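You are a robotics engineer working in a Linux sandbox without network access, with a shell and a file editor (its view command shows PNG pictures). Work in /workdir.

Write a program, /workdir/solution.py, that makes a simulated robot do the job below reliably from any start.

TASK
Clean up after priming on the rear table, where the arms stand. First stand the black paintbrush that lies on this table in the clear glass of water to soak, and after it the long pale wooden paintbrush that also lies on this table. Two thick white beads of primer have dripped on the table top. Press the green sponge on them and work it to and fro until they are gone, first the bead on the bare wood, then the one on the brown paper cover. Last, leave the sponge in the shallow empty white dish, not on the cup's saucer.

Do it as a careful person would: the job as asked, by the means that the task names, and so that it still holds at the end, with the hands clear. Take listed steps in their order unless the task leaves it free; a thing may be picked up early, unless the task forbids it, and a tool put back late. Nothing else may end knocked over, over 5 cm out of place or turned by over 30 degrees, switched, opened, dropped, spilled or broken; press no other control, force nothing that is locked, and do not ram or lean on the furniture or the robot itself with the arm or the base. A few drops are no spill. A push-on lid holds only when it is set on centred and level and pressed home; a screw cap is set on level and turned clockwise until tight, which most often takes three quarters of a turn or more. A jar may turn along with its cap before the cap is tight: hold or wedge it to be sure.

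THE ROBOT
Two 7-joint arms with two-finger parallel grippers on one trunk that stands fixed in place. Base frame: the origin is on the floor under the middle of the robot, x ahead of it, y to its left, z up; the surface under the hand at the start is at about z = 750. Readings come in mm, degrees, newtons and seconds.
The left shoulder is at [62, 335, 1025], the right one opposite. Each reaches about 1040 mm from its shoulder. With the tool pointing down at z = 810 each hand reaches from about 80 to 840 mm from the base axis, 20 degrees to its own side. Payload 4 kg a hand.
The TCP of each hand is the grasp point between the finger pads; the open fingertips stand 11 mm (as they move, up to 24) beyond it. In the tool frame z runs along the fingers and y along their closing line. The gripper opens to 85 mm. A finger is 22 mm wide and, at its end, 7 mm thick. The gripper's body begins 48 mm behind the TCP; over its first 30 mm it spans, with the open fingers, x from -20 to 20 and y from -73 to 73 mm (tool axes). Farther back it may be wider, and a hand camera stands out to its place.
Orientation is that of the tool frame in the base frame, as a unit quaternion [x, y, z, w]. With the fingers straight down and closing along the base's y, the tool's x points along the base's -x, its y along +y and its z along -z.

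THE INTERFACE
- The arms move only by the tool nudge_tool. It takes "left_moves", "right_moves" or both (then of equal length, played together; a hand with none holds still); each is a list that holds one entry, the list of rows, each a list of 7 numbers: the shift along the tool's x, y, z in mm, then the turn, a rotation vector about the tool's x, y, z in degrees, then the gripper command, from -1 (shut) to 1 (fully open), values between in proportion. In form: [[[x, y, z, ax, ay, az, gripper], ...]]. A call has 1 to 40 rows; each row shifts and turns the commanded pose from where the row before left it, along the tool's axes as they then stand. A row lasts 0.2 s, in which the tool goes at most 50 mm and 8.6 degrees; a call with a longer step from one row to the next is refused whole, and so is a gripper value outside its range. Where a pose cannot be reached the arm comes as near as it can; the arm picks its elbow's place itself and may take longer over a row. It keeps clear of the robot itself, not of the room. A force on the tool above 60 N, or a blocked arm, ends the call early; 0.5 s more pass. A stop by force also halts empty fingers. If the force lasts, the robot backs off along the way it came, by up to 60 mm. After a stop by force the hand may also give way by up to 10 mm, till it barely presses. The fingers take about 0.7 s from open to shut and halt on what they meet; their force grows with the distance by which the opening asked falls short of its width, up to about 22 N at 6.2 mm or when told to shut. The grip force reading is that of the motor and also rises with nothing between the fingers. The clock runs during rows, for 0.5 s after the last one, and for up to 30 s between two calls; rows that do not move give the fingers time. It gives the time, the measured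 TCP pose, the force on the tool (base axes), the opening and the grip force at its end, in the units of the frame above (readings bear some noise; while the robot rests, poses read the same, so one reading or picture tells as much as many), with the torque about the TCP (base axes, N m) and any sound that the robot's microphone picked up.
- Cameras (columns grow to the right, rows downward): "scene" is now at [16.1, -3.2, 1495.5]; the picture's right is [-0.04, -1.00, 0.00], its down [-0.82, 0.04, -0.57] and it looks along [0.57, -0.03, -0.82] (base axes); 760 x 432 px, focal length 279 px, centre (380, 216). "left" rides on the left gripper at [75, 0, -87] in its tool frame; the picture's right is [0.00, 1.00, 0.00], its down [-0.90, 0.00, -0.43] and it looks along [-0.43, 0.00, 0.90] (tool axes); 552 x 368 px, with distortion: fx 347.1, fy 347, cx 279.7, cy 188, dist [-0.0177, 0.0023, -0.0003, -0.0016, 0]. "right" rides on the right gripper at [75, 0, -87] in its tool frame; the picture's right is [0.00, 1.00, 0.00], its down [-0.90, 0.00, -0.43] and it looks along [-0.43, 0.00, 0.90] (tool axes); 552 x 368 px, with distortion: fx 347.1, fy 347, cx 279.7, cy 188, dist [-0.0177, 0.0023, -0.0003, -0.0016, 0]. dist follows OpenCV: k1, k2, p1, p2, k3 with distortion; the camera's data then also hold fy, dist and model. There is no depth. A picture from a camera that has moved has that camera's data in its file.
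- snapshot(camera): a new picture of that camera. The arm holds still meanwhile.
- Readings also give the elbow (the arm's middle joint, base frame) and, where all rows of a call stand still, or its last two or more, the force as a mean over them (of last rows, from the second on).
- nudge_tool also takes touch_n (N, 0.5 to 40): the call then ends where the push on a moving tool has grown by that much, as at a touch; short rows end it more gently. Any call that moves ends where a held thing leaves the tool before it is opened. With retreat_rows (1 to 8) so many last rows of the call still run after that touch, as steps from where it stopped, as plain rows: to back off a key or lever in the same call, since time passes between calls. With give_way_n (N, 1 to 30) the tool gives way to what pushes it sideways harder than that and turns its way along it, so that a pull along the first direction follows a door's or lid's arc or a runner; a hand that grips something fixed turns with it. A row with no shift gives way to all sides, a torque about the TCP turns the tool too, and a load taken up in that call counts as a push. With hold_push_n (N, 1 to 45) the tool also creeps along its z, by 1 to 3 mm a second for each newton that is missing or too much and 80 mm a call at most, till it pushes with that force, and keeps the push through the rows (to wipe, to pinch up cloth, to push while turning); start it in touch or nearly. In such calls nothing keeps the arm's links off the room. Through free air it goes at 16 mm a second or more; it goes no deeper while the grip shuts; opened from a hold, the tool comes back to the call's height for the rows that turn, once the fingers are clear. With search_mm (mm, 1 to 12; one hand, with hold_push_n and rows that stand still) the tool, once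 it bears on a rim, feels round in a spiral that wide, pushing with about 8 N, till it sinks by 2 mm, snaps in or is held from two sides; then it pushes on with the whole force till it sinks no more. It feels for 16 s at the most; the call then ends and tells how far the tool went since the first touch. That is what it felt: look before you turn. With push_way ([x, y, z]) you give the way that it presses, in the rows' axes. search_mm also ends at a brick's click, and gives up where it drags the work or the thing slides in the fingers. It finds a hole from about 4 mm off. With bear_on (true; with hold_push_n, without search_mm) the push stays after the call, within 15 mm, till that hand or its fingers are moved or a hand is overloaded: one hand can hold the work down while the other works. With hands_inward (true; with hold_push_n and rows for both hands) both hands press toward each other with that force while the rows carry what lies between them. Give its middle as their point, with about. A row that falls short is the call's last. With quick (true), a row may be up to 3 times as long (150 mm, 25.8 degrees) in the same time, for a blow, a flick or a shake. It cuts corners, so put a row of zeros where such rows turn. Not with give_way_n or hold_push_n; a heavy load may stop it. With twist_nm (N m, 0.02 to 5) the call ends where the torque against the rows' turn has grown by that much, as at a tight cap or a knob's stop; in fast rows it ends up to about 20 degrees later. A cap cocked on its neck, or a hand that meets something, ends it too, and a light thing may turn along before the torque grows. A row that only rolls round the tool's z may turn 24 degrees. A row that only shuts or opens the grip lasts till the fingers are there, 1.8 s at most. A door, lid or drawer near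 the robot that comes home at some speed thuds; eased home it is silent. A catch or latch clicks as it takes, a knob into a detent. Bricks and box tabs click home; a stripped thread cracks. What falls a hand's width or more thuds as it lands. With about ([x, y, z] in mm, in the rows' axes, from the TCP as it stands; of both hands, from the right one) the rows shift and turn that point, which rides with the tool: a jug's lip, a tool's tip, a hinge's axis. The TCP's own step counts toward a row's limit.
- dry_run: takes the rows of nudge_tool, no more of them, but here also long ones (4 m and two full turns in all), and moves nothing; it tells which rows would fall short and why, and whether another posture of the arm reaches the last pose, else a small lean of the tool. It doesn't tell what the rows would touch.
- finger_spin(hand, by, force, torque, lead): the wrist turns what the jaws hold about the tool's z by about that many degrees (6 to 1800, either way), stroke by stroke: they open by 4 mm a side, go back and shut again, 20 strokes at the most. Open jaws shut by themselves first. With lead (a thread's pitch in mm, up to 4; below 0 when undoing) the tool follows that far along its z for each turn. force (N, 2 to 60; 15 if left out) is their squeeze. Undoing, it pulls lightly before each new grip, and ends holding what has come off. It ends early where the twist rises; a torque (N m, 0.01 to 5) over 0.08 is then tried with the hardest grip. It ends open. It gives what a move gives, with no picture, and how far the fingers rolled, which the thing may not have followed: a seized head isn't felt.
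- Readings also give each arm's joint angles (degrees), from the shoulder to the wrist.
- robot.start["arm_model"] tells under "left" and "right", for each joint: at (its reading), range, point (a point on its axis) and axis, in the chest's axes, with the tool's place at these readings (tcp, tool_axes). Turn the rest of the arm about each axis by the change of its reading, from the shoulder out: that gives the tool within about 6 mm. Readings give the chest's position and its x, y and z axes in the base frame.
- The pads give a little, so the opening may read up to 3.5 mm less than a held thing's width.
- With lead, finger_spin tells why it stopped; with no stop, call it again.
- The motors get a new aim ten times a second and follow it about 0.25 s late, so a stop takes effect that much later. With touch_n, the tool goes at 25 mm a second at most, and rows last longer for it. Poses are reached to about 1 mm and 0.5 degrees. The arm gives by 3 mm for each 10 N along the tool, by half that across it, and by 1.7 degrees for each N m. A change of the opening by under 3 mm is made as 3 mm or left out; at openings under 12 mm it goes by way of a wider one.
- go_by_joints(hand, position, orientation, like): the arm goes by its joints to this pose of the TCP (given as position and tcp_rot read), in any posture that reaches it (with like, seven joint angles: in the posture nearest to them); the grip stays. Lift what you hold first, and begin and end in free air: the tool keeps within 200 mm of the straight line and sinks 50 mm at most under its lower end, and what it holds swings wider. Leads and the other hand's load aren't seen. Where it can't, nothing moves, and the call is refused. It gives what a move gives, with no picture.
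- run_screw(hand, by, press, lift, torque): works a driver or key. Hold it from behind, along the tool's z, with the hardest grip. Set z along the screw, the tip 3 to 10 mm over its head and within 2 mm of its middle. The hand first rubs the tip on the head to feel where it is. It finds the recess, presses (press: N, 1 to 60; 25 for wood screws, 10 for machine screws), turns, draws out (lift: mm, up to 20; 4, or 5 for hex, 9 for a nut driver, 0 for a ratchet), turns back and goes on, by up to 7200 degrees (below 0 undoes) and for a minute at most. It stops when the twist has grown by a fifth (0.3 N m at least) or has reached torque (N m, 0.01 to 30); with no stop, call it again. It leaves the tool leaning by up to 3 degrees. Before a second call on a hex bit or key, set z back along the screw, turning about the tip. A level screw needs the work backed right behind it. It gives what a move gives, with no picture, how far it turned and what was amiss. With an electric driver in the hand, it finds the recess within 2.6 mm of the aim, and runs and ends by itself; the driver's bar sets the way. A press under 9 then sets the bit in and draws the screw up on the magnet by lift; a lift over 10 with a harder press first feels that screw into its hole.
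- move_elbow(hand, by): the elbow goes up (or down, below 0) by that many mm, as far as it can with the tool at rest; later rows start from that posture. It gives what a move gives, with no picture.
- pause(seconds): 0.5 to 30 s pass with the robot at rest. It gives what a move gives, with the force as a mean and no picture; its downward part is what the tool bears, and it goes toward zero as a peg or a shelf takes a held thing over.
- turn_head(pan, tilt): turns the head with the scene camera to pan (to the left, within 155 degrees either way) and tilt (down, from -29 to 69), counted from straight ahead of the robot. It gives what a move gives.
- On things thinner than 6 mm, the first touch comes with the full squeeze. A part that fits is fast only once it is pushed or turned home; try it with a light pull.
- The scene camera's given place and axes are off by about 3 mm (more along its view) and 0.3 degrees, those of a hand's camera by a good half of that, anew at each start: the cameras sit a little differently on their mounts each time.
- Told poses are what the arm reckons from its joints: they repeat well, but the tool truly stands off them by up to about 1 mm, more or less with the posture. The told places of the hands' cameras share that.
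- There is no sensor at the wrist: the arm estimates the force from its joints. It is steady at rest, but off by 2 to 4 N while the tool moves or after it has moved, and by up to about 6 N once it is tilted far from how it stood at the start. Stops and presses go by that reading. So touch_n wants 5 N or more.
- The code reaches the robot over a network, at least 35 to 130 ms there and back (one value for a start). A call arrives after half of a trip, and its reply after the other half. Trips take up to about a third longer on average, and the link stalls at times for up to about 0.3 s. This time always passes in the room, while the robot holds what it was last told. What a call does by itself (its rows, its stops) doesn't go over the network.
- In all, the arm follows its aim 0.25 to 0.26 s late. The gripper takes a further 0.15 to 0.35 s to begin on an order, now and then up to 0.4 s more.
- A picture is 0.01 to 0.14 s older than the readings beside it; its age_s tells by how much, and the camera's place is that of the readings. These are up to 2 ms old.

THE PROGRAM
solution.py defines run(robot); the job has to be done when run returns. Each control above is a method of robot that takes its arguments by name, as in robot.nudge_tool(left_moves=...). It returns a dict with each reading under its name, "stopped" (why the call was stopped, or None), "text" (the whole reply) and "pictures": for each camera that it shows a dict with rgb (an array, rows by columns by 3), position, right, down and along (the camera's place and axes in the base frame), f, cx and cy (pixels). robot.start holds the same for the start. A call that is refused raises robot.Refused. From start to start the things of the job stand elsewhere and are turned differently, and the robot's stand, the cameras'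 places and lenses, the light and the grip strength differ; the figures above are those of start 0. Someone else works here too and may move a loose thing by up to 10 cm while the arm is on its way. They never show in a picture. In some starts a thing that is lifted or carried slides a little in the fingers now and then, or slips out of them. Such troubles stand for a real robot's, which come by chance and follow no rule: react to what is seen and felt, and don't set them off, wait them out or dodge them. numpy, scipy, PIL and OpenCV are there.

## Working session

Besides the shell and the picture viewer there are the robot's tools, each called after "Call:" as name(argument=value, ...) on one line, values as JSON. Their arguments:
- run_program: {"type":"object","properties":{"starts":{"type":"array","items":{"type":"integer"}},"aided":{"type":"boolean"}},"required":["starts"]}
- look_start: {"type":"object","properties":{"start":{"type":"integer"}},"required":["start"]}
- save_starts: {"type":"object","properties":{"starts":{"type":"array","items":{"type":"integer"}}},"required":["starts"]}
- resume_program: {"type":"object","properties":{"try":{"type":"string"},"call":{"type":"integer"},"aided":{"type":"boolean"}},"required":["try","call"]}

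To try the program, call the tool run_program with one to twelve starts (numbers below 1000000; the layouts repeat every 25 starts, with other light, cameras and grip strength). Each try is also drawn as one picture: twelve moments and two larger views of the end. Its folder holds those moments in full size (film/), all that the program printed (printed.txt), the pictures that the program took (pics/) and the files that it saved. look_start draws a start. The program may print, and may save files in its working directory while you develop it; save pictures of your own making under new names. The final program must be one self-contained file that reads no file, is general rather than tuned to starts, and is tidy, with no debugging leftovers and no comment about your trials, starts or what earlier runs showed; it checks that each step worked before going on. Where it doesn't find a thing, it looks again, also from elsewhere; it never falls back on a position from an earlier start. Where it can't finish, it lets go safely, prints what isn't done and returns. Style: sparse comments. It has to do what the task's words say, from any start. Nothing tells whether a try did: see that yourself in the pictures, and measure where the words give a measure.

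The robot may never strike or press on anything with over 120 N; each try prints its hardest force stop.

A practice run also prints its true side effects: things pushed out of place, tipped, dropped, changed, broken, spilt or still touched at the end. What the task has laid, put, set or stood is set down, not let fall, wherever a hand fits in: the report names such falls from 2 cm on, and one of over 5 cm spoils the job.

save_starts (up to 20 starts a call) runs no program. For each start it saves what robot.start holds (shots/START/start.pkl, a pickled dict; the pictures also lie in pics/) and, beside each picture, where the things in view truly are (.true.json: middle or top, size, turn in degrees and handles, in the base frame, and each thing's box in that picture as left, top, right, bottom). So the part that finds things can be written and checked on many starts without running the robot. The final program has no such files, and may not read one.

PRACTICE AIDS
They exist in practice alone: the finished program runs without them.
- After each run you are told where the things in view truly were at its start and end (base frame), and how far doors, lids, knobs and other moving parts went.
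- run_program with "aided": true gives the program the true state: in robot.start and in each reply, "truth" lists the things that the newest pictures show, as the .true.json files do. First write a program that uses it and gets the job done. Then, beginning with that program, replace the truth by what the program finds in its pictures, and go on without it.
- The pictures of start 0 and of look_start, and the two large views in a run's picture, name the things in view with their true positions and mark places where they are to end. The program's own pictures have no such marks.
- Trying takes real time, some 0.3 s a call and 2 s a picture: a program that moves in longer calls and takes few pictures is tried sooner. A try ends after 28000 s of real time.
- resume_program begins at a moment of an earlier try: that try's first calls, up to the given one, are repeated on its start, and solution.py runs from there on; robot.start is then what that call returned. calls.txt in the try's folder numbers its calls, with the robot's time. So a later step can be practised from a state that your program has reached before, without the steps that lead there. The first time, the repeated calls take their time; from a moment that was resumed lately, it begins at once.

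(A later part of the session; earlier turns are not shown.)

View /workdir/view/a.png

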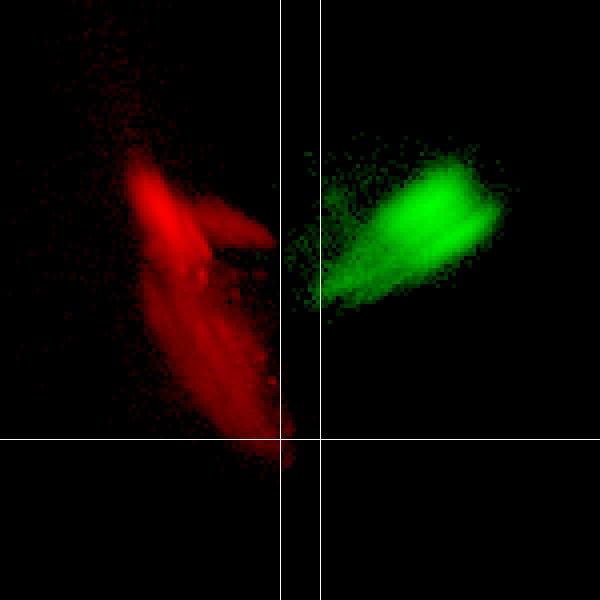

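```bash
cd /workdir && ls && ls runs | tail -30 && wc -l dev/*.py && cat build.sh
```

```text
build.sh
clean.py
data.py
dev
env.py
evalg.py
evalg2.py
evalh.py
evalm.py
evalm2.py
evalp.py
evals.py
evalslide.py
evalslide2.py
evalslide3.py
evalslide4.py
greens.pkl
greens.py
heldset.pkl
heldset.py
lastmarks.py
mont.py
old
pics
rep.py
runs
shots
solution.py
start0
stats.py
strips.py
strips2.py
sub.py
t_park.py
tags.py
view
008_start1
008_start10
008_start11
008_start12
008_start13
008_start14
008_start3
008_start4
008_start5
008_start6
008_start7
008_start9
009_start25
009_start26
009_start27
009_start28
009_start29
009_start30
009_start31
009_start32
009_start33
009_start34
009_start35
009_start36
010_start37
010_start38
010_start39
010_start50
010_start52
010_start54
   90 dev/a_head.py
  130 dev/b_kin.py
  317 dev/c_find.py
   64 dev/c_view.py
  230 dev/d_body.py
   95 dev/e_plan.py
  531 dev/f_job.py
  118 dev/x_aided.py
   50 dev/x_inject.py
  100 dev/x_log.py
 1725 total
#!/bin/sh
cd /workdir/dev
cat a_head.py b_kin.py c_view.py c_find.py d_body.py e_plan.py f_job.py > ../clean.py
if [ "$1" = dev ]; then cat ../clean.py x_log.py > ../solution.py; else cp ../clean.py ../solution.py; fi
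python -m pyflakes ../clean.py 2>/dev/null; python -c "import ast;ast.parse(open('../solution.py').read())"; wc -l ../solution.py
```

```bash
cd /workdir && cat dev/a_head.py dev/b_kin.py dev/c_view.py dev/c_find.py
```

```text
"""Stand two paintbrushes in the water glass, wipe up two beads of primer, leave the sponge in the dish."""
from collections import namedtuple
from contextlib import suppress
from functools import partial
from itertools import product

import cv2
import numpy as np
from scipy.spatial.transform import Rotation

HANDS = ("left", "right")
OTHER = {"left": "right", "right": "left"}
SIDE = {"left": 1.0, "right": -1.0}
UP = np.array([0.0, 0.0, 1.0])

# Lengths are in mm, angles in degrees.
TABLE = 750.0
GLASS_RIM, GLASS_FLOOR, GLASS_RADIUS = TABLE + 92, TABLE + 9, 38.5
SPONGE_SIZE = np.array([88.0, 60.0, 31.0])
DISH_RIM, DISH_SEAT, DISH_RADIUS = TABLE + 15, TABLE + 11, 55.0
ROLL_TOP, ROLL_RADIUS = TABLE + 225, 55.0
CAMERA_AT = np.array([75.0, 0.0, -87.0])
CAMERA_AXES = np.array([[0.0, 1.0, 0.0], [-0.903, 0.0, -0.43], [-0.43, 0.0, 0.903]])
NO_BALLS = np.zeros((0, 4))


class Trouble(Exception):
    """A step did not work."""


class Slip(Trouble):
    """What a hand held has left it."""


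def unit(v):
    v = np.asarray(v, float)
    return v / np.maximum(np.linalg.norm(v, axis=-1, keepdims=True), 1e-9)


def heading(degrees):
    a = np.radians(degrees)
    return np.stack([np.cos(a), np.sin(a), np.zeros_like(a)], -1)


def turned(axis, degrees):
    v = np.asarray(axis, float) * np.radians(degrees)[..., None]
    return Rotation.from_rotvec(v.reshape(-1, 3)).as_matrix().reshape(v.shape + (3,))


def rotvec(R):
    return Rotation.from_matrix(R.reshape(-1, 3, 3)).as_rotvec().reshape(R.shape[:-1])


def flip(R):
    return np.swapaxes(R, -1, -2)


def apply(R, v):
    return (R @ np.asarray(v, float)[..., None])[..., 0]


def frame(x, z):
    x, z = np.broadcast_arrays(x, unit(z))
    y = unit(np.cross(z, x))
    return np.stack([np.cross(y, z), y, z], -1)


def at_height(p, z):
    return np.array([p[0], p[1], z], float)


def level(v):
    return v * [1, 1, 0]


def apart(p, q):
    return np.linalg.norm(level(p - q), axis=-1)


def cheapest(cost, count):
    return np.argsort(cost)[:min(count, np.isfinite(cost).sum())]


def grid(*values):
    return np.array(list(product(*values)), float).T


def finger_reach(opening):
    return np.interp(opening, [17, 30, 43, 60, 85], [24.2, 23.6, 22.1, 18.9, 11.0])


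# ---------------------------------------------------------------- arm model and paths

def hand_balls(opening):
    """Balls (x, y, z, radius) that cover the hand, in the tool frame; the first four are the finger pads."""
    w, tip = opening / 2, finger_reach(opening)
    pads = [(0, s * (w + 3), z, 11) for z in (tip - 11, tip - 28) for s in (1, -1)]
    links = [(0, s * y, z, 20) for y, z in ((w + 12, tip - 50), (34 + 0.45 * w, -64)) for s in (1, -1)]
    body = [(0, 0, -72, 30), (0, 0, -105, 42), (0, 0, -150, 46), (0, 0, -205, 46), (0, 0, -260, 48)]
    cameras = [(78, 0, -98, 27), (52, 0, -125, 24), (52, 25, -165, 30), (52, -25, -165, 30)]
    return np.array(pads + links + body + cameras, float)


class Arm:
    """Kinematics of one arm, for many postures at once."""

    def __init__(self, start, hand):
        model = start["arm_model"][hand]
        axes, origin = np.array(start["chest axes"]), np.array(start["chest position"])
        self.side = SIDE[hand]
        self.at = np.array(model["at"])
        self.low, self.high = np.array(model["range"]).T
        self.points = np.array(model["point"]) @ axes + origin
        self.axes = unit(np.array(model["axis"]) @ axes)
        self.tcp = np.array(model["tcp"]) @ axes + origin
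        x, _, z = np.array(model["tool_axes"]) @ axes
        self.rot = frame(x, z)
        self.cross = np.array([np.cross(np.eye(3), w) for w in self.axes])
        self.shoulder = self.points[1]
        self.wrist_back = np.linalg.norm(self.points[5] - self.tcp)

    def forward(self, q):
        turn = np.radians(q - self.at)
        R = np.broadcast_to(np.eye(3), q.shape[:-1] + (3, 3))
        t = np.zeros(q.shape[:-1] + (3,))
        points, axes = [], []
        for i, K in enumerate(self.cross):
            points.append(R @ self.points[i] + t)
            axes.append(R @ self.axes[i])
            a = turn[..., i, None, None]
            R = R @ (np.eye(3) + np.sin(a) * K + (1 - np.cos(a)) * (K @ K))
            t = points[-1] - R @ self.points[i]
        return R @ self.tcp + t, R @ self.rot, np.stack(points, -2), np.stack(axes, -2)

    def solve(self, q, p, R, steps):
        """Damped least squares from q; spare motion lifts the elbow and eases joints off their ends."""
        for step in range(steps + 1):
            tcp, rot, points, axes = self.forward(q)
            error = np.concatenate([(p - tcp) / 300, 0.5 * np.cross(flip(rot), flip(R)).sum(-2)], -1)
            if step == steps:
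                return q, 300 * np.linalg.norm(error, axis=-1)
            J = flip(np.concatenate([np.cross(axes, tcp[:, None] - points) / 300, axes], -1))
            wish = np.zeros_like(q)
            if step == 0:
                wish[:, :3] = np.cross(axes[:, :3], points[:, 3:4] - points[:, :3]) @ [0, self.side * 4e-4, 1e-3]
                wish += 0.01 * (np.clip(self.low + 25 - q, 0, None) - np.clip(q - self.high + 25, 0, None))
            rest = (error - apply(J, wish))[..., None]
            move = wish + (flip(J) @ np.linalg.solve(J @ flip(J) + 1e-3 * np.eye(6), rest))[..., 0]
            move /= np.maximum(1, np.abs(move).max(-1, keepdims=True) / 0.35)
            q = np.clip(q + np.degrees(move), self.low + 3, self.high - 3)

    def track(self, q, P, R):
        """Postures along paths (path, step, ...), and each path's worst miss."""
        q = np.broadcast_to(q, (len(P), 7))
        postures, worst = [], np.zeros(len(P))
        for k in range(P.shape[1]):
            q, miss = self.solve(q, P[:, k], R[:, k], 4)
            postures.append(q)
            worst = np.maximum(worst, miss)
        return np.stack(postures, 1), worst

    def stretch(self, p, R):
        return np.linalg.norm(p - self.wrist_back * R[..., 2] - self.shoulder, axis=-1)

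    def strain(self, Q):
        """Cost of postures near a joint's end, of much joint travel, and of ending with the wrist bent backward."""
        room = np.minimum(Q - self.low, self.high - Q).min(1)
        tight = np.clip(1 - room / [30, 20, 30, 18, 35, 18, 40], 0, None)
        backward = np.clip((20 - Q[:, -1, 5]) / 60, 0, 1)
        return 4 * (tight ** 2).sum(-1) + np.abs(np.diff(Q, axis=1)).sum((1, 2)) / 400 + 2.5 * backward

    def balls(self, q, opening):
        """Centres and radii of balls that cover the hand and the arm."""
        tcp, rot, points, _ = self.forward(q)
        hand = hand_balls(opening)
        share = np.linspace(0, 1, 6)[:, None]
        links = [points[..., a:a + 1, :] * (1 - share) + points[..., b:b + 1, :] * share for a, b in ((3, 5), (1, 3))]
        centres = np.concatenate([tcp[..., None, :] + hand[:, :3] @ flip(rot)] + links, -2)
        return centres, np.concatenate([hand[:, 3], np.full(6, 52.0), np.full(6, 58.0)])


def sweep(p0, R0, p1, R1, steps, long_way=False, arch=0.0):
    """Poses after (p0, R0) up to (p1, R1): the tool's z swings the short way and the tool rolls either way round."""
    p0, p1 = np.broadcast_arrays(np.atleast_2d(p0), np.atleast_2d(p1))
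    R0, R1 = np.broadcast_to(R0, p0.shape + (3,)), np.broadcast_to(R1, p0.shape + (3,))
    z0, z1 = R0[..., 2], R1[..., 2]
    axis = unit(np.cross(z0, z1))
    swing = np.degrees(np.arccos(np.clip((z0 * z1).sum(-1), -1, 1)))
    left = flip(turned(axis, swing) @ R0) @ R1
    roll = np.degrees(np.arctan2(left[:, 1, 0], left[:, 0, 0]))
    roll = np.where(long_way, roll - np.copysign(360, roll), roll)
    t = np.arange(1, steps + 1) / steps
    P = p0[:, None] + t[:, None] * (p1 - p0)[:, None]
    P[..., 2] += np.reshape(arch, (-1, 1)) * np.sin(np.pi * t) ** 0.7
    return P, turned(axis[:, None], swing[:, None] * t) @ R0[:, None] @ turned(UP, roll[:, None] * t)


def joined(*legs):
    return tuple(np.concatenate(part, 1) for part in zip(*legs))


def gap_to_balls(centres, radii, balls):
    """Least gap between the last axis of given balls and other balls (x, y, z, radius)."""
    gap = np.full(centres.shape[:-1], 1e3)
    for ball in balls:
        gap = np.minimum(gap, np.linalg.norm(centres - ball[:3], axis=-1) - ball[3])
    return (gap - radii).min(-1)


def gap_to_post(centres, radii, middle, radius, top):
    out = np.linalg.norm(centres[..., :2] - middle[:2], axis=-1) - radius
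    over = centres[..., 2] - top
    gap = np.hypot(np.maximum(out, 0), np.maximum(over, 0)) + np.minimum(np.maximum(out, over), 0)
    return (gap - radii).min(-1)


def gap_to_lines(a, b, balls):
    way, offset = (b - a)[..., None, :], balls[:, :3] - a[..., None, :]
    share = np.clip((offset * way).sum(-1) / (way * way).sum(-1), 0.1, 1)
    return (np.linalg.norm(offset - share[..., None] * way, axis=-1) - balls[:, 3]).min(-1)


# ---------------------------------------------------------------- pictures

class View:
    """One picture in log colours; what is hidden reads as nan."""

    def __init__(self, picture):
        self.eye = np.array(picture["position"], float)
        self.axes = np.array([picture["right"], picture["down"], picture["along"]], float)
        self.f = np.array([picture["f"], picture.get("fy", picture["f"])])
        self.centre = np.array([picture["cx"], picture["cy"]]) - 0.5
        self.dist = picture.get("dist", np.zeros(5))
        self.image = np.log(picture["rgb"].astype(np.float32) + 8)

    def hide(self, shapes):
        mask = np.zeros(self.image.shape[:2], np.uint8)
        for corners in shapes:
            cv2.fillConvexPoly(mask, cv2.convexHull(self.project(corners).astype(np.int32)), 1)
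        self.image[mask > 0] = np.nan

    def hide_balls(self, balls, margin=0.0):
        balls = balls[(balls[:, :3] - self.eye) @ self.axes[2] > balls[:, 3] + 10]
        facing = frame(self.axes[0] + 0.1 * self.axes[1], balls[:, :3] - self.eye)
        rings = heading(np.arange(0, 360, 30)) @ flip(facing)
        self.hide(balls[:, None, :3] + (balls[:, None, 3:] + margin) * rings)

    def hide_fingers(self, opening):
        w, tip = opening / 2 - 2, finger_reach(opening) + 3
        parts = [((w, w + 11), (tip, tip - 42)), ((w, w + 20), (tip - 22, tip - 48)),
                 ((w, w + 42), (tip - 44, -50)), ((0, 75), (-46, -60))]
        boxes = [grid((-14, 14), side * np.array(y), z).T for y, z in parts for side in (1, -1)]
        self.hide(self.eye + (np.array(boxes) - CAMERA_AT) @ CAMERA_AXES.T @ self.axes)

    def hide_sponge(self):
        """Hides what is green, and tells its share of the picture."""
        green = is_green(cv2.blur(self.image, (3, 3))).astype(np.uint8)
        green = cv2.morphologyEx(green, cv2.MORPH_OPEN, np.ones((7, 7)))
        self.image[cv2.dilate(green, np.ones((9, 9))) > 0] = np.nan
        return green.mean()

    def project(self, points):
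        local = (points - self.eye) @ self.axes.T
        x, y = np.moveaxis(np.clip(local[..., :2] / np.maximum(local[..., 2:], 1), -3, 3), -1, 0)
        k1, k2, p1, p2, _ = self.dist
        r2 = x * x + y * y
        gain = 1 + k1 * r2 + k2 * r2 * r2
        bent = [x * gain + 2 * p1 * x * y + p2 * (r2 + 2 * x * x), y * gain + 2 * p2 * x * y + p1 * (r2 + 2 * y * y)]
        return np.stack(bent, -1) * self.f + self.centre

    def grain(self, point):
        """Size of a pixel at that point."""
        return (point - self.eye) @ self.axes[2] / self.f[0]

    def sample(self, points):
        pixels = self.project(points).astype(np.float32).reshape(-1, points.shape[-2], 2)
        colours = cv2.remap(self.image, pixels, None, cv2.INTER_LINEAR, borderValue=(np.nan,) * 3)
        return colours.reshape(points.shape)

    def plan(self, middle, half, step):
        """Points of a level square around middle, and their colours."""
        ticks = np.arange(-half, half + step / 2, step)
        points = middle + np.stack(np.meshgrid(ticks, ticks, [0], indexing="ij"), -1)[:, :, 0]
        return points, self.sample(points)

# ---------------------------------------------------------------- finding things

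# A brush's axis runs from its bristles to its handle; its outline is the half width along that axis.
Brush = namedtuple("Brush", "name length outline dark")
BLACK = Brush("black brush", 217.0, ([0, 25, 45, 58, 95, 217], [7.8, 7.8, 4.7, 4.7, 5.5, 3.3]), True)
PALE = Brush("pale brush", 272.0, ([0, 28, 42, 64, 110, 272], [8.7, 8.3, 5.0, 5.2, 6.6, 3.6]), False)
HEAD_LENGTH = 64
Find = namedtuple("Find", "score at axis")
Fit = namedtuple("Fit", "score tip axis")


def brightness(colours):
    return colours.mean(-1)


def whiteness(colours):
    return colours[..., 2] - (colours[..., 0] + colours[..., 1]) / 2


def unlike(difference):
    return np.abs(brightness(difference)) + np.abs(whiteness(difference))


def is_green(colours):
    return colours[..., 1] - colours[..., 0] > 0.1


def surround(values, size):
    """Running median, with the unseen parts filled in."""
    middle = np.nanmedian(values) if np.isfinite(values).any() else 0.0
    coded = np.clip((np.nan_to_num(values, nan=middle) - middle) * 80 + 128, 0, 255).astype(np.uint8)
    return (cv2.medianBlur(coded, int(size) | 1) - 128.0) / 80 + middle


def peaks(values, spacing, count):
    values = np.nan_to_num(values, nan=-9).astype(np.float32)
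    top = np.argwhere((values >= cv2.dilate(values, np.ones((spacing, spacing)))) & (values > 0))
    return top[np.argsort(-values[tuple(top.T)])[:count]]


def in_reach(points):
    return (np.hypot(points[..., 0] - 60, np.abs(points[..., 1]) - 330) < 930) & (points[..., 0] > 140)


def climb(score, start, spans, rounds=4):
    """Best values of a few parameters, on grids that close in."""
    best, spans = np.array(start, float), np.array(spans, float)
    for _ in range(rounds):
        trials = best + grid(*[np.linspace(-span, span, 7) for span in spans]).T
        scores = score(*trials.T)
        best, spans = trials[np.argmax(scores)], spans / 2.2
    return scores.max(), best


def brush_score(view, brush, tip, axis, lying=True, first=2.0, unseen=0.25):
    """How well brushes with these tips and axes fit the picture, up to 1."""
    tip, axis = np.broadcast_arrays(np.atleast_2d(tip), np.atleast_2d(axis))
    along = np.concatenate([np.arange(first, brush.length - 12, 6), brush.length + np.array([-8, -3, 3, 8]), [-3, -8]])
    spine = tip[:, None] + along[:, None] * axis[:, None]
    across = unit(np.cross(axis[:, None], spine - view.eye))
    half = np.interp(along, *brush.outline)
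    blur = np.clip(1.1 * view.grain(spine), 1.4, 3.5)
    inner, outer = np.maximum(half - blur, 0), half + blur
    handle = along > HEAD_LENGTH
    if not lying:
        # The flat bristles may be seen edge on.
        inner = inner * handle
    elif not brush.dark:
        inner, outer = np.where(handle, 0.3 * half, 0.8 * inner), np.where(handle, half + 0.5 * blur, outer + 1)

    def sides(offset):
        return np.stack([view.sample(spine + sign * offset[..., None] * across) for sign in (1, -1)])

    on, off = sides(inner), sides(outer)
    weight = np.ones(len(along))
    if brush.dark:
        fit = np.tanh(brightness(off - on) / (0.8 if lying else 0.4))
    elif lying:
        too_white = np.clip((whiteness(on - sides(outer + 9)).max(0) - 0.14) / 0.12, 0, 1)
        fit = np.where(handle, np.tanh(brightness(on - off) / 0.12) - too_white, np.tanh(whiteness(on - off) / 0.22))
        weight[~handle] = 2.2
    else:
        # In the air the pale brush may be lighter or darker than what is behind it, but is of one colour.
        fit = np.tanh(np.maximum(unlike(on - off) - 1.4 * unlike(sides(outer + 1.5 * blur) - off), 0) / 0.1)
        fit = np.where(np.isnan(fit), 0.7 * fit[::-1], fit)
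        colour = np.ma.masked_invalid(np.fmax(*on))
        odd = (colour - np.ma.median(colour[:, handle], 1, keepdims=True)).filled(0)
        fit *= np.where(handle, np.exp(-(np.abs(brightness(odd)) / 0.6 + np.abs(whiteness(odd)) / 0.2) ** 2), 1)
    fit = np.nan_to_num(np.maximum(0.8 * fit.min(0) + 0.2 * fit.max(0), -0.2), nan=unseen)
    beyond = (along < 0) | (along > brush.length)
    weight[beyond] *= -1
    weight[-2:] *= first < 10
    return np.where(beyond, np.maximum(fit, 0), fit) @ weight / weight[~beyond].sum()


def fit_lying(view, brush, middle, axis, spans, unseen=0.25):
    """The best fit of a lying brush within spans (along, across, turn) of a guess."""
    def pose(ahead, aside, turn):
        return middle + ahead[:, None] * axis + aside[:, None] * np.cross(UP, axis), apply(turned(UP, turn), axis)

    def score(*values):
        at, way = pose(*values)
        return brush_score(view, brush, at - way * brush.length / 2, way, unseen=unseen)

    best, values = climb(score, [0, 0, 0], spans)
    return Find(best, *(v[0] for v in pose(*values[:, None])))


def fit_held(view, brush, tip, axis, pinch, hinge):
    """A brush in the fingers: it may have slid along itself or across the pads, or turned about their closing line."""
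    def pose(slide, shift, turn):
        R = turned(hinge, turn)
        moved = tip - pinch + slide[:, None] * axis + shift[:, None] * np.cross(hinge, axis)
        return pinch + apply(R, moved), apply(R, axis)

    def score(*values):
        return brush_score(view, brush, *pose(*values), lying=False) - np.abs(values[0]) / 1000

    kept, best = climb(score, [0, 0, 0], (4, 3, 1.5), 3)
    trials = grid(np.arange(-36, 37, 6), np.arange(-8, 9, 2), np.arange(-36, 37, 1.0))
    moved, other = climb(score, trials[:, np.argmax(score(*trials))], (5, 2, 1), 3)
    if moved > max(kept + 0.08, 0.47):
        kept, best = moved, other
    return Fit(kept, *(v[0] for v in pose(*best[:, None])))


def fit_standing(views, brush, glass):
    """A brush that leans on the rim of the glass with its tip on the bottom."""
    def pose(azimuth, aside, foot):
        out, across = heading(azimuth), heading(azimuth + 90)
        tip = at_height(glass, GLASS_FLOOR + 1) - foot[:, None] * out + aside[:, None] * across
        lip = np.sqrt(31 ** 2 - np.minimum(np.abs(aside), 30) ** 2)
        return tip, unit((foot + lip)[:, None] * out + (GLASS_RIM - GLASS_FLOOR) * UP)

    def score(*values):
        return np.mean([brush_score(view, brush, *pose(*values), lying=False, first=90) for view in views], 0)

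    trials = grid(np.arange(0, 360, 3), np.arange(-18, 19, 3), (12, 20, 28))
    best, values = climb(score, trials[:, np.argmax(score(*trials))], (3, 3, 4), 3)
    return Fit(best, *(v[0] for v in pose(*values[:, None])))


def find_brushes(brush, view, middle, half):
    points, colours = view.plan(at_height(middle, TABLE + 5.5), half, 2.0)
    cue = -brightness(colours) if brush.dark else whiteness(colours)
    cue = np.nan_to_num(cue - surround(cue, 21))
    cue = cv2.GaussianBlur(cue, (0, 0), 2) - 0.8 * np.maximum(cv2.GaussianBlur(cue, (0, 0), 9), 0)
    seeds = points[tuple(peaks(np.where(in_reach(points), cue, 0), 15, 60).T)]
    if not len(seeds):
        return []
    axes = heading(np.arange(0, 360, 2.0))
    scores = np.array([brush_score(view, brush, seed - 35 * axes, axes, unseen=0) for seed in seeds])
    finds = []
    for i in np.argsort(-scores.max(1))[:6]:
        axis = axes[np.argmax(scores[i])]
        rough = fit_lying(view, brush, seeds[i] + (brush.length / 2 - 35) * axis, axis, (20, 6, 3))
        ahead, way = grid(np.arange(-120, 121, 4), (1, -1))
        middles, ways = rough.at + ahead[:, None] * rough.axis, way[:, None] * rough.axis
        k = np.argmax(brush_score(view, brush, middles - ways * brush.length / 2, ways))
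        finds.append(fit_lying(view, brush, middles[k], ways[k], (6, 2, 1.5)))
    return finds


def find_rings(view, middle, half, radius, width, cue, count=3):
    """Circles of this radius about which cue(inside, on, outside) holds all round."""
    def scan(middle, half, step):
        pad = int((radius + 3 * width) / step) + 2
        points, colours = view.plan(middle, (int(half / step) + pad) * step, step)
        n = len(points) - 2 * pad
        total, seen = np.zeros((2, n, n))
        for way in heading(np.arange(0, 360, 10.0))[:, :2]:
            corners = [pad + np.round(way * r / step).astype(int) for r in (radius - width, radius, radius + width)]
            value = cue(*(colours[i:i + n, j:j + n] for i, j in corners))
            total += np.nan_to_num(np.clip(value, -0.3, 1))
            seen += np.isfinite(value)
        return points[pad:-pad, pad:-pad], total / (0.5 * np.maximum(seen, 18) + 18)

    points, score = scan(middle, half, 1.7)
    finds = []
    for i, j in peaks(np.where(in_reach(points), score, 0), 21, count):
        near, fine = scan(points[i, j], 7, 0.5)
        share = np.maximum(fine - 0.93 * fine.max(), 0) + 1e-9
        finds.append(Find(fine.max(), np.average(near.reshape(-1, 3), 0, share.ravel()), heading(0.0)))
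    return finds


def find_glasses(view, middle, half):
    def dark_rim(inside, on, outside):
        return np.tanh(np.minimum(brightness(inside - on), brightness(outside - on)) / 0.25)
    return find_rings(view, at_height(middle, GLASS_RIM - 1), half, GLASS_RADIUS, 4.0, dark_rim)


def find_dishes(view, middle, half):
    def white_edge(inside, _, outside):
        return np.tanh(whiteness(inside - outside) / 0.4)
    return find_rings(view, at_height(middle, DISH_RIM), half, DISH_RADIUS, 3.5, white_edge)


def find_rolls(view, middle, half):
    def white_top(core, paper, outside):
        return np.tanh(np.minimum(brightness(paper - core) / 0.6, (paper - outside)[..., 2] / 0.2))
    return find_rings(view, at_height(middle, ROLL_TOP), half, 36.0, 25.0, white_top)


def blobs(mask, points, least, most):
    step = points[1, 0, 0] - points[0, 0, 0]
    mask = cv2.morphologyEx(mask.astype(np.uint8), cv2.MORPH_OPEN, np.ones((3, 3)))
    count, labels, stats, _ = cv2.connectedComponentsWithStats(mask)
    for i in range(1, count):
        if least < stats[i, 4] * step ** 2 < most and in_reach(points[labels == i].mean(0)):
            yield labels == i, stats[i, 4] * step ** 2


def ring_round(mask, inner, outer):
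    distance = cv2.distanceTransform((~mask).astype(np.uint8), cv2.DIST_L2, 3)
    return (distance > inner) & (distance <= outer)


def find_sponges(view, middle, half, base=TABLE):
    """Green boxes; the outline seen is that of the top face together with the bottom face."""
    top = base + SPONGE_SIZE[2]
    points, colours = view.plan(at_height(middle, top), half, 1.0)
    ways, finds = heading(np.arange(0, 360, 10.0)), []
    shrink = (view.eye[2] - top) / (view.eye[2] - base - 2)
    for mask, area in blobs(is_green(colours), points, 2200, 14000):
        extent = (points[mask] @ ways.T).max(0) + 0.5
        centre = points[mask].mean(0)

        def fit(x, y, turn):
            length, width = np.abs(heading(turn) @ ways.T), np.abs(heading(turn + 90) @ ways.T)
            face = np.stack([x, y], -1) @ ways[:, :2].T + 7
            face += (SPONGE_SIZE[0] / 2 - 7) * length + (SPONGE_SIZE[1] / 2 - 7) * width
            foot = ways @ view.eye * (1 - shrink) + shrink * face
            return -np.abs(np.maximum(face, foot) - extent).mean(-1)

        misfit, (x, y, turn) = max((climb(fit, [*centre[:2], turn], (18, 18, 30), 6) for turn in (0, 60, 120)),
                                   key=lambda result: result[0])
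        whole = np.isfinite(colours[ring_round(mask, 0, 4), 0]).mean()
        finds.append(Find(whole ** 2 / (1 - misfit / 4), np.array([x, y, base]), heading(turn)))
    return finds


def find_beads(view, middle, half):
    points, colours = view.plan(at_height(middle, TABLE + 1), half, 1.5)
    white = whiteness(colours)
    blue = colours[..., 2]
    mask = (white - surround(white, 91) > 0.14) & (blue - surround(blue, 91) > 0.2)
    finds = []
    for blob, area in blobs(mask, points, 700, 3800):
        ring = ring_round(blob, 3, 9)
        contrast = np.nanmedian(white[blob]) - white[ring]
        lighter = np.median(blue[blob]) - blue[ring]
        spread, axes = np.linalg.eigh(np.cov(points[blob][:, :2].T))
        solid = area / (4 * np.pi * np.sqrt(spread.prod()))
        score = ((contrast > 0.12) & (lighter > 0.2)).mean() * min(1, solid / 0.93) ** 4
        score *= np.exp(-np.log(area / 1900) ** 2) * min(1, 1.7 * np.sqrt(spread[0] / spread[1]))
        finds.append(Find(score, at_height(points[blob].mean(0), TABLE), at_height(axes[:, 1], 0)))
    return finds


def white_marks(view, middle):
    """Points of the table round middle, which of them are whiter than the surface about them, and which are seen."""
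    points, colours = view.plan(at_height(middle, TABLE), 110, 0.8)
    colours = cv2.GaussianBlur(colours, (0, 0), 1.0)
    # Red is left out: it may be at its limit in bright light.
    white, blue = colours[..., 2] - colours[..., 1], colours[..., 2]
    thick = (white - surround(white, 161) > 0.17) & (blue - surround(blue, 161) > -0.25)
    faint = (white - surround(white, 41) > 0.085) & (blue - surround(blue, 41) > 0.15)
    speck = np.minimum(white - surround(white, 15), blue - surround(blue, 15)) > 0.07
    seen = ~ring_round(np.isnan(white) | (np.nan_to_num(np.nanmedian(blue) - blue) > 1.0), -1, 4)
    return points, (thick | faint | speck) & seen, seen


def off_plain(view, points):
    """Where the surface differs in hue from that about it: film, tape and the table's edge."""
    colours = cv2.GaussianBlur(view.sample(points), (0, 0), 1.5)
    white = colours[..., 2] - colours[..., 1]
    return np.abs(white - surround(white, 161)) > 0.08


def yellowness(view, middle):
    """Of the table round a point; bare wood has more of it than brown paper."""
    ring = view.sample(middle + np.array([38, 46, 54])[:, None, None] * heading(np.arange(0, 360, 10)))
    yellow = (ring[..., 1] - ring[..., 2])[np.isfinite(ring[..., 0])]
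    return np.median(yellow) if len(yellow) else np.nan


def clutter(view, points):
    """Roughly, how much lies on the table at each point: 0 where it is bare, up to 1, as beyond its edges."""
    places, colours = view.plan(np.array([600, -100, TABLE]), 750, 3.0)
    light = brightness(colours)
    busy = np.nan_to_num((np.nanmedian(light[150:300, 170:380]) - light) / 0.25 - 1.4, nan=0.3)
    for cue, size, scale in ((whiteness(colours), 15, 0.12), (whiteness(colours), 91, 0.25), (light, 15, 0.3)):
        busy = np.maximum(busy, np.nan_to_num(np.abs(cue - surround(cue, size)) / scale - 0.4))
    busy = np.minimum(3 * cv2.GaussianBlur(np.clip(busy, 0, 1), (0, 0), 3), 1)
    index = np.clip(np.round((points - places[0, 0])[..., :2] / 3).astype(int), 0, len(busy) - 1)
    return busy[index[..., 0], index[..., 1]]


# How each thing is found, the score that makes it sure, its half length and width, and the distance to look from.
Thing = namedtuple("Thing", "name find sure half distance")
GLASS = Thing("glass", find_glasses, 0.45, (45, 45), 380)
DISH = Thing("dish", find_dishes, 0.5, (58, 58), 360)
SPONGE = Thing("sponge", find_sponges, 0.35, (55, 42), 300)
BEAD = Thing("bead of primer", find_beads, 0.7, (45, 45), 290)
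LYING = {brush.name: Thing(brush.name, partial(find_brushes, brush), 0.62, (brush.length / 2 + 12, 20), 320)
         for brush in (BLACK, PALE)}


def strongest(finds):
    return max(finds, key=lambda find: find.score, default=Find(0.0, np.zeros(3), heading(0.0)))


def extremes(thing, find):
    ahead, aside = thing.half[0] * find.axis, thing.half[1] * np.cross(UP, find.axis)
    return find.at + np.array([0 * ahead, ahead, -ahead, aside, -aside])
```

```bash
cd /workdir && cat dev/d_body.py dev/e_plan.py
```

```text
# ---------------------------------------------------------------- moving

Routes = namedtuple("Routes", "cost P R Q goal")
WAY_STEPS = 16
ORDINARY = [-50, 15, 0, 75, 0, 90, 0]


class Body:
    """The robot's arms, and what they have to keep clear of."""

    def __init__(self, robot):
        self.robot = robot
        self.now = robot.start
        self.arms = {hand: Arm(robot.start, hand) for hand in HANDS}
        self.opening = {hand: 85.0 for hand in HANDS}
        self.load = {hand: NO_BALLS for hand in HANDS}
        self.claimed = {hand: NO_BALLS for hand in HANDS}
        self.posts = {"mast": (np.zeros(3), 60.0, 1600.0)}
        self.rods = {}
        self.dice, self.whim = np.random.default_rng(0), 0.0

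    def pose(self, hand):
        return np.array(self.now[hand + "_position"]), Rotation.from_quat(self.now[hand + "_tcp_rot"]).as_matrix()

    def joints(self, hand):
        return np.array(self.now[hand + "_joint angles"])

    def width(self, hand):
        return self.now[hand + "_opening"]

    def balls(self, hand, q=None):
        centres, radii = self.arms[hand].balls(self.joints(hand) if q is None else q, self.width(hand))
        return np.vstack([np.column_stack([centres, radii]), [*(self.arms[hand].shoulder - 90 * UP), 60]])

    def room_of(self, hand):
        """Balls of an arm, of what it holds and of the room that it is about to need."""
        p, R = self.pose(hand)
        load = self.load[hand][::2]
        return np.vstack([self.balls(hand), np.column_stack([p + load[:, :3] @ R.T, load[:, 3]]), self.claimed[hand]])

    def gap(self, centres, radii):
        gaps = [gap_to_post(centres, radii, *post) for post in self.posts.values()]
        return np.min(gaps + [gap_to_balls(centres, radii, balls) for balls in self.rods.values()], 0)

    def state(self, hand):
        return self.joints(hand), *self.pose(hand)

    def rate(self, hand, start, P, R, close, opening=None, load=None):
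        """Cost and postures of each path from a state. From the step close on, fingers and load may near the work."""
        arm, (q, p, rot) = self.arms[hand], start
        P, R = joined((np.tile(p, (len(P), 1, 1)), np.tile(rot, (len(P), 1, 1, 1))), (P, R))
        Q, miss = arm.track(q, P, R)
        cost = np.where(miss < 1.5, arm.strain(Q[:, 1:]), np.inf)
        live = np.flatnonzero(miss < 1.5)
        if not len(live):
            return cost, Q[:, 1:]
        steps = np.arange(-1, P.shape[1] - 1)
        excused = 1e3 * (steps >= close)
        centres, radii = arm.balls(Q[live], opening or max(self.width(hand), self.opening[hand]))
        height = centres[..., 2] - radii - TABLE
        other = self.room_of(OTHER[hand])
        checks = [(self.gap(centres, radii), 4, 45),
                  (gap_to_balls(centres, radii, other), 35, 90),
                  (height[..., 6:].min(-1), 32, 66),
                  (height.min(-1) + excused, 64, 85)]
        load = self.load[hand] if load is None else load
        if len(load):
            centres, radii = P[live, :, None] + load[:, :3] @ flip(R[live]), load[:, 3]
            checks += [(self.gap(centres, radii) + excused, 8, 25),
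                       (gap_to_balls(centres, radii, other), 35, 70),
                       ((centres[..., 2] - radii).min(-1) - TABLE + excused, 64, 85)]
        for gap, least, ample in checks:
            # A path may begin closer than is allowed, if it gets no worse.
            least = np.where(steps < WAY_STEPS // 4, np.minimum(least, gap[:, :1] - 2), least)
            cost[live] += np.where((gap < least).any(1), np.inf, 3 * np.clip(1 - gap[:, 1:].min(1) / ample, 0, 1) ** 2)
        return cost, Q[:, 1:]

    def rows(self, hand, P, R):
        p, rot = self.pose(hand)
        P, R = np.vstack([p, P]), np.concatenate([rot[None], R])
        shifts = apply(flip(R[:-1]), np.diff(P, axis=0))
        turns = np.degrees(rotvec(flip(R[:-1]) @ R[1:]))
        return np.column_stack([shifts, turns, np.full(len(shifts), self.opening[hand] / 42.5 - 1)])

    def best(self, hand, routes):
        """Index of a cheap route that the robot agrees it can follow, or None; whim varies the choice on a retry."""
        for i in cheapest(routes.cost + self.whim * self.dice.random(len(routes.cost)), 12):
            try:
                reply = self.robot.dry_run(**{hand + "_moves": [self.rows(hand, routes.P[i], routes.R[i]).tolist()]})
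            except self.robot.Refused:
                continue
            if "short" not in reply["text"]:
                return i
        return None

    def send(self, hand, rows, **options):
        """Plays rows; tells whether they were stopped."""
        for part in np.array_split(rows, -(-len(rows) // 40)):
            try:
                self.now = self.robot.nudge_tool(**{hand + "_moves": [part.tolist()]}, **options)
            except self.robot.Refused as refusal:
                raise Trouble(f"a move was refused: {refusal}") from None
            if self.now["stopped"]:
                if "left the tool" in self.now["stopped"]:
                    raise Slip("what was held slipped out of the fingers")
                return True
        return False

    def follow(self, hand, P, R, pace=1.0):
        """Goes through the poses, easing in and out; tells whether it was stopped."""
        p, rot = self.pose(hand)
        P, R = np.vstack([p, P]), np.concatenate([rot[None], R])
        turns = rotvec(flip(R[:-1]) @ R[1:])
        effort = np.maximum(np.linalg.norm(np.diff(P, axis=0), axis=1) / 44, np.linalg.norm(turns, axis=1) / 0.13)
        clock = np.concatenate([[0], np.cumsum(effort / pace + 1e-6)])
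        n = int(clock[-1]) + 3
        speed = np.minimum(np.minimum(np.arange(1, n + 1), np.arange(n, 0, -1)), 2)
        t = np.cumsum(speed) / speed.sum() * clock[-1]
        k = np.clip(np.searchsorted(clock, t) - 1, 0, len(effort) - 1)
        share = ((t - clock[k]) / np.diff(clock)[k])[:, None]
        P, R = P[k] + share * (P[k + 1] - P[k]), R[k] @ Rotation.from_rotvec(share * turns[k]).as_matrix()
        return self.send(hand, self.rows(hand, P, R))

    def go(self, hand, P, R, pace=1.0):
        """Follows a path to its end."""
        if self.follow(hand, P, R, pace):
            raise Trouble(f"the {hand} arm was stopped: {self.now['stopped']}")
        p, rot = self.pose(hand)
        if np.linalg.norm(p - P[-1]) > 12 or np.linalg.norm(rotvec(rot.T @ R[-1])) > 0.08:
            raise Trouble(f"the {hand} arm fell short of its goal")

    def move(self, hand, points, R=None, pace=1.0):
        P = np.atleast_2d(points)
        self.go(hand, P, np.tile(self.pose(hand)[1] if R is None else R, (len(P), 1, 1)), pace)

    def feel(self, hand, goal, force=5.0, step=1.0):
        """Creeps toward goal until a touch; gives the distance that is left."""
        p, R = self.pose(hand)
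        n = max(1, round(np.linalg.norm(goal - p) / step))
        self.send(hand, self.rows(hand, np.linspace(p, goal, n + 1)[1:], np.tile(R, (n, 1, 1))), touch_n=force)
        return np.linalg.norm(goal - self.pose(hand)[0])

    def fingers(self, hand, opening):
        self.opening[hand] = min(opening, 85)
        self.send(hand, np.tile([0, 0, 0, 0, 0, 0, self.opening[hand] / 42.5 - 1], (3, 1)))

    def routes(self, hand, stops, R, price, few, opening=None, arches=(0, 90)):
        """Ways to the first stop of a few goals, and on through their other stops, which are close to the work."""
        goal, long_way, arch = grid(few, (0, 1), arches)
        goal, stops = goal.astype(int), stops.reshape(len(R), -1, 3)
        onward = stops[goal, 1:], np.repeat(R[goal, None], stops.shape[1] - 1, 1)
        P, RR = joined(sweep(*self.pose(hand), stops[goal, 0], R[goal], WAY_STEPS, long_way > 0, arch), onward)
        cost, Q = self.rate(hand, self.state(hand), P, RR, WAY_STEPS, opening)
        return Routes(cost + arch / 300 + price[goal], P, RR, Q, goal)

    def travel(self, hand, stops, R, price, opening=None):
        """Goes to the first stop of the best goal and gives its index, or None if none can be reached."""
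        order = cheapest(price + self.whim * self.dice.random(len(price)), 400)
        low, high = (0, 90), (170, 250)
        for few, arches in ((order[:30], low), (order[30:160], low), (order[:30], high), (order[160:], low)):
            if len(few):
                routes = self.routes(hand, stops, R, price, few, opening, arches)
                i = self.best(hand, routes)
                if i is not None:
                    self.opening[hand] = opening or self.opening[hand]
                    self.go(hand, routes.P[i, :WAY_STEPS], routes.R[i, :WAY_STEPS], 0.8 if len(self.load[hand]) else 1)
                    return routes.goal[i]
        return None

    def back_off(self, hand, distance):
        p, R = self.pose(hand)
        self.follow(hand, (p - distance * R[:, 2])[None], R[None], 0.4)

    def park(self, hand):
        """Takes the hand out to its own side, high and clear of the head camera's view."""
        spot = np.array([270, 660 * SIDE[hand], 1160])
        if apart(self.pose(hand)[0], spot) < 10 and self.pose(hand)[0][2] > spot[2] - 10:
            return
        R = frame(heading(SIDE[hand] * np.arange(-30, 151, 30)), -UP)
        if self.travel(hand, np.tile(spot, (len(R), 1)), R, np.abs(np.arange(-90, 91, 30)) / 90, 85) is None:
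            self.unwind(hand, spot, R[3])

    def unwind(self, hand, p, R):
        """Rises, then goes by the joints to a pose, in an ordinary posture."""
        here, rot = self.pose(hand)
        inward = unit(level(self.arms[hand].shoulder - here))
        back, aside, z = grid((0, 90, 180, 270), (-120, 0, 120), (1100, 1170, 1240))
        spots = level(here) + np.column_stack([back, aside, z]) @ [inward, np.cross(UP, inward), UP]
        if self.travel(hand, spots, np.tile(rot, (len(z), 1, 1)), (1240 - z) / 35) is None and here[2] < 1100:
            self.follow(hand, (here + (1100 - here[2]) * (UP + 0.3 * inward))[None], rot[None])
        for goal, posture in product((p + 60 * UP, p + [130, -200 * SIDE[hand], 60]), ({"like": ORDINARY}, {})):
            try:
                self.now = self.robot.go_by_joints(hand=hand, position=goal.tolist(),
                                                   orientation=Rotation.from_matrix(R).as_quat().tolist(), **posture)
                return
            except self.robot.Refused:
                continue
        raise Trouble(f"the {hand} arm found no way back")

    def aim(self, hand, points, distance, slants, avoid=(), facing=None):
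        """Brings the hand's camera to see the points, past its load, from elsewhere than the eyes to avoid and if
        it can from along facing; tells whether it got there."""
        target, loaded = (points.min(0) + points.max(0)) / 2, len(self.load[hand]) > 0
        trials = grid(slants, range(0, 360, 30), range(0, 360, 30), (1, 1.25, 1.5), (-0.55, 0.55) if loaded else (0,))
        slant, azimuth, roll, far, aside = trials[:, (trials[0] > 0) | (trials[1] == 0)]
        back = apply(turned(heading(azimuth), slant), UP)
        sight = np.column_stack([aside, np.full(len(aside), -0.13), np.ones(len(aside))]) @ CAMERA_AXES
        R = frame(heading(roll), -back) @ flip(frame([1, 0, 0], sight))
        eye = target + back * distance * far[:, None]
        p = eye - apply(R, CAMERA_AT)
        x, y, z = np.moveaxis((points - eye[:, None]) @ R @ CAMERA_AXES.T, -1, 0)
        u, v = np.abs(x / z), y / z
        free = (u > 0.35) & (v < 0.2) if loaded else (v < 0.14) | (u < 0.3) & (v < 0.45)
        cost = (slant / 35) ** 2 + 2 * (far - 1) + 8 * (1 - (free & (u < 0.76) & (v > -0.49)).mean(1))
        cost += 0.4 * np.linalg.norm(rotvec(self.pose(hand)[1].T @ R), axis=1) + 2 * (1 + R[:, 2, 2])
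        other = self.room_of(OTHER[hand])
        for balls, weight in [(other, 10)] + [(balls, 4) for balls in self.rods.values()]:
            cost += weight * np.clip(1 - gap_to_lines(points, eye[:, None], balls) / 15, 0, 1).mean(1)
        for earlier in avoid:
            cost += 6 * np.clip(1 - np.linalg.norm(eye - earlier, axis=1) / (0.5 * distance), 0, 1)
        if facing is not None:
            cost += 5 * (1 - np.abs(back @ facing))
        palm = hand_balls(85)
        centres = p[:, None] + palm[:, :3] @ flip(R)
        room = np.minimum(self.gap(centres, palm[:, 3]), gap_to_balls(centres, palm[:, 3], other) - 35)
        cost += 3 * np.clip(1 - room / 50, 0, 1) ** 2
        cost[(self.arms[hand].stretch(p, R) > 715) | (room < 5)] = np.inf
        return self.travel(hand, p, R, cost, None if loaded else 85) is not None


# ---------------------------------------------------------------- grasps and places

LIFT = 95.0
FIRM_ROLL = 10
SPONGE_GRIP = 38.0
GRIP_HEIGHT, WIPE_HEIGHT = 11.0, 5.0
OVER, INSIDE = 17, 20
STROKES = np.array([(1, 0), (-1, 0), (1, 0), (-1, 0), (-1, 1), (1, 1), (-1, 1), (1, 1), (1, -1), (-1, -1), (1, -1),
                    (-1, -1), (-0.7, 1), (0, -1), (0.7, 1), (0.7, -1), (0, 0)]) * [24.0, 17.0]


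def brush_balls(brush, tip, axis):
    along = np.linspace(7, brush.length - 4, 30)
    centres = tip[..., None, :] + along[:, None] * axis[..., None, :]
    radii = np.interp(along, *brush.outline) + 0.5
    return np.concatenate([centres, np.broadcast_to(radii[:, None], centres.shape[:-1] + (1,))], -1)


def sponge_balls(found):
    ahead, aside = grid((-28, 0, 28), (-14, 14))
    centres = found.at + ahead[:, None] * found.axis + aside[:, None] * np.cross(UP, found.axis) + 13 * UP
    return np.column_stack([centres, np.full(len(centres), 20.0)])


def down_to(p, hover):
    """Stops from p + hover down to p."""
    return p[:, None] + np.linspace(1, 0, 4)[:, None] * np.reshape(hover, (-1, 1, 3))


def brush_grasps(brush, found, most_roll):
    """Tool poses that pinch a lying brush with the fingertips at the table, and a price for each."""
    share, pitch, roll, way = grid((0.58, 0.66, 0.74), range(-24, 25, 12), range(-most_roll, most_roll + 1, 5), (1, -1))
    R = turned(found.axis, roll) @ turned(np.cross(UP, found.axis), pitch) @ frame(way[:, None] * found.axis, -UP)
    half = np.interp(share * brush.length, *brush.outline)
    spot = at_height(found.at, TABLE) + (share[:, None] - 0.5) * brush.length * found.axis + half[:, None] * UP
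    corner = 11 * np.abs(R[:, 2, 0]) + (half + 7) * np.abs(R[:, 2, 1])
    back = finger_reach(0) + (half - corner) / R[:, 2, 2]
    price = (pitch / 14) ** 2 + (roll / 6) ** 2 + np.abs(roll) / 10 + (share - 0.58) * 5
    return spot - back[:, None] * R[..., 2], R, price


def sponge_grasps(found):
    """Tool poses that take the sponge across its width, leaning so that the hand reaches far, and their prices."""
    pitch, way = grid((-15, -25, -5, 10), (1, -1))
    R = frame(way[:, None] * found.axis, -UP)
    R = turned(R[..., 1], pitch) @ R
    tips = found.at + (GRIP_HEIGHT + 11 * np.abs(R[:, 2, :1])) * UP
    return tips - finger_reach(SPONGE_GRIP) * R[..., 2], R, ((pitch + 15) / 8) ** 2


def brush_stands(body, brush, glass):
    """Ways to lean a brush in the glass: where its tip starts and ends, its axis, and a price for each."""
    azimuth, aside = grid(range(0, 360, 15), (0, -10, 10, -16, 16) if body.rods else (0,))
    out, across = heading(azimuth), heading(azimuth + 90)
    foot, lip = np.sqrt(21 ** 2 - aside ** 2), np.sqrt(28 ** 2 - aside ** 2)
    end = at_height(glass, GLASS_FLOOR + 4) - foot[:, None] * out + aside[:, None] * across
    depth = GLASS_RIM - end[0, 2]
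    axis = unit((foot + lip)[:, None] * out + depth * UP)
    begin = end + (foot[:, None] * out + depth * UP) * (depth + 32) / depth
    price = np.abs(aside) / 16
    for balls in body.rods.values():
        own = brush_balls(brush, np.linspace(begin, end, 9, axis=1), axis[:, None])
        price += np.clip(1 - gap_to_balls(own[..., :3], own[..., 3], balls).min(1) / 5, 0, None) * 1.5
    return begin, end, axis, price


def stand_routes(body, hand, brush, glass, beads, start, held, count):
    """Routes from the state start for a brush that is held so in the tool frame, leaning away from the beads.
    At step OVER it is over the glass and at INSIDE in it; then the hand draws back."""
    _, p, R = start
    begin, end, lean, price = brush_stands(body, brush, glass)
    for bead in beads:
        price = price + 4 * np.clip(1 - apart(end + 200 * lean, bead.find.at) / 230, 0, 1)
    stand, spin = grid(range(len(end)), range(-105, 106, 15))
    stand = stand.astype(int)
    goal = turned(lean[stand], spin) @ frame(-UP, lean[stand]) @ frame(UP, held.axis).T
    over, down = begin[stand] - apply(goal, held.tip), end[stand] - apply(goal, held.tip)
    palm = hand_balls(45)
    room = body.gap(down[:, None] + palm[:, :3] @ flip(goal), palm[:, 3])
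    price = price[stand] + 1.2 * (spin / 90) ** 2
    rough = price + 3 * np.clip(1 - room / 45, 0, 1) ** 2 + 0.4 * np.linalg.norm(rotvec(R.T @ goal), axis=1)
    stretch = np.array([body.arms[hand].stretch(over, goal), body.arms[hand].stretch(down, goal)])
    rough += np.clip(stretch.max(0) - 690, 0, None) / 30 + np.clip(380 - stretch.min(0), 0, None) / 60
    rough[(stretch.max(0) > 731) | (room < 5) | (goal[:, 2, 2] > 0.1)] = np.inf
    if not np.isfinite(rough).any():
        return Routes(np.array([np.inf]), None, None, None, None)
    i, long_way, arch = grid(cheapest(rough, count), (0, 1), (15, 110))
    i = i.astype(int)
    P, RR = joined(sweep(p, R, over[i], goal[i], OVER + 1, long_way > 0, arch),
                   sweep(over[i], goal[i], down[i], goal[i], INSIDE - OVER),
                   sweep(down[i], goal[i], down[i] - 65 * goal[i, :, 2], goal[i], 2))
    cost, Q = body.rate(hand, start, P, RR, OVER + 1, 35, brush_balls(brush, held.tip, held.axis))
    return Routes(cost + price[i] + arch / 300, P, RR, Q, i)
```

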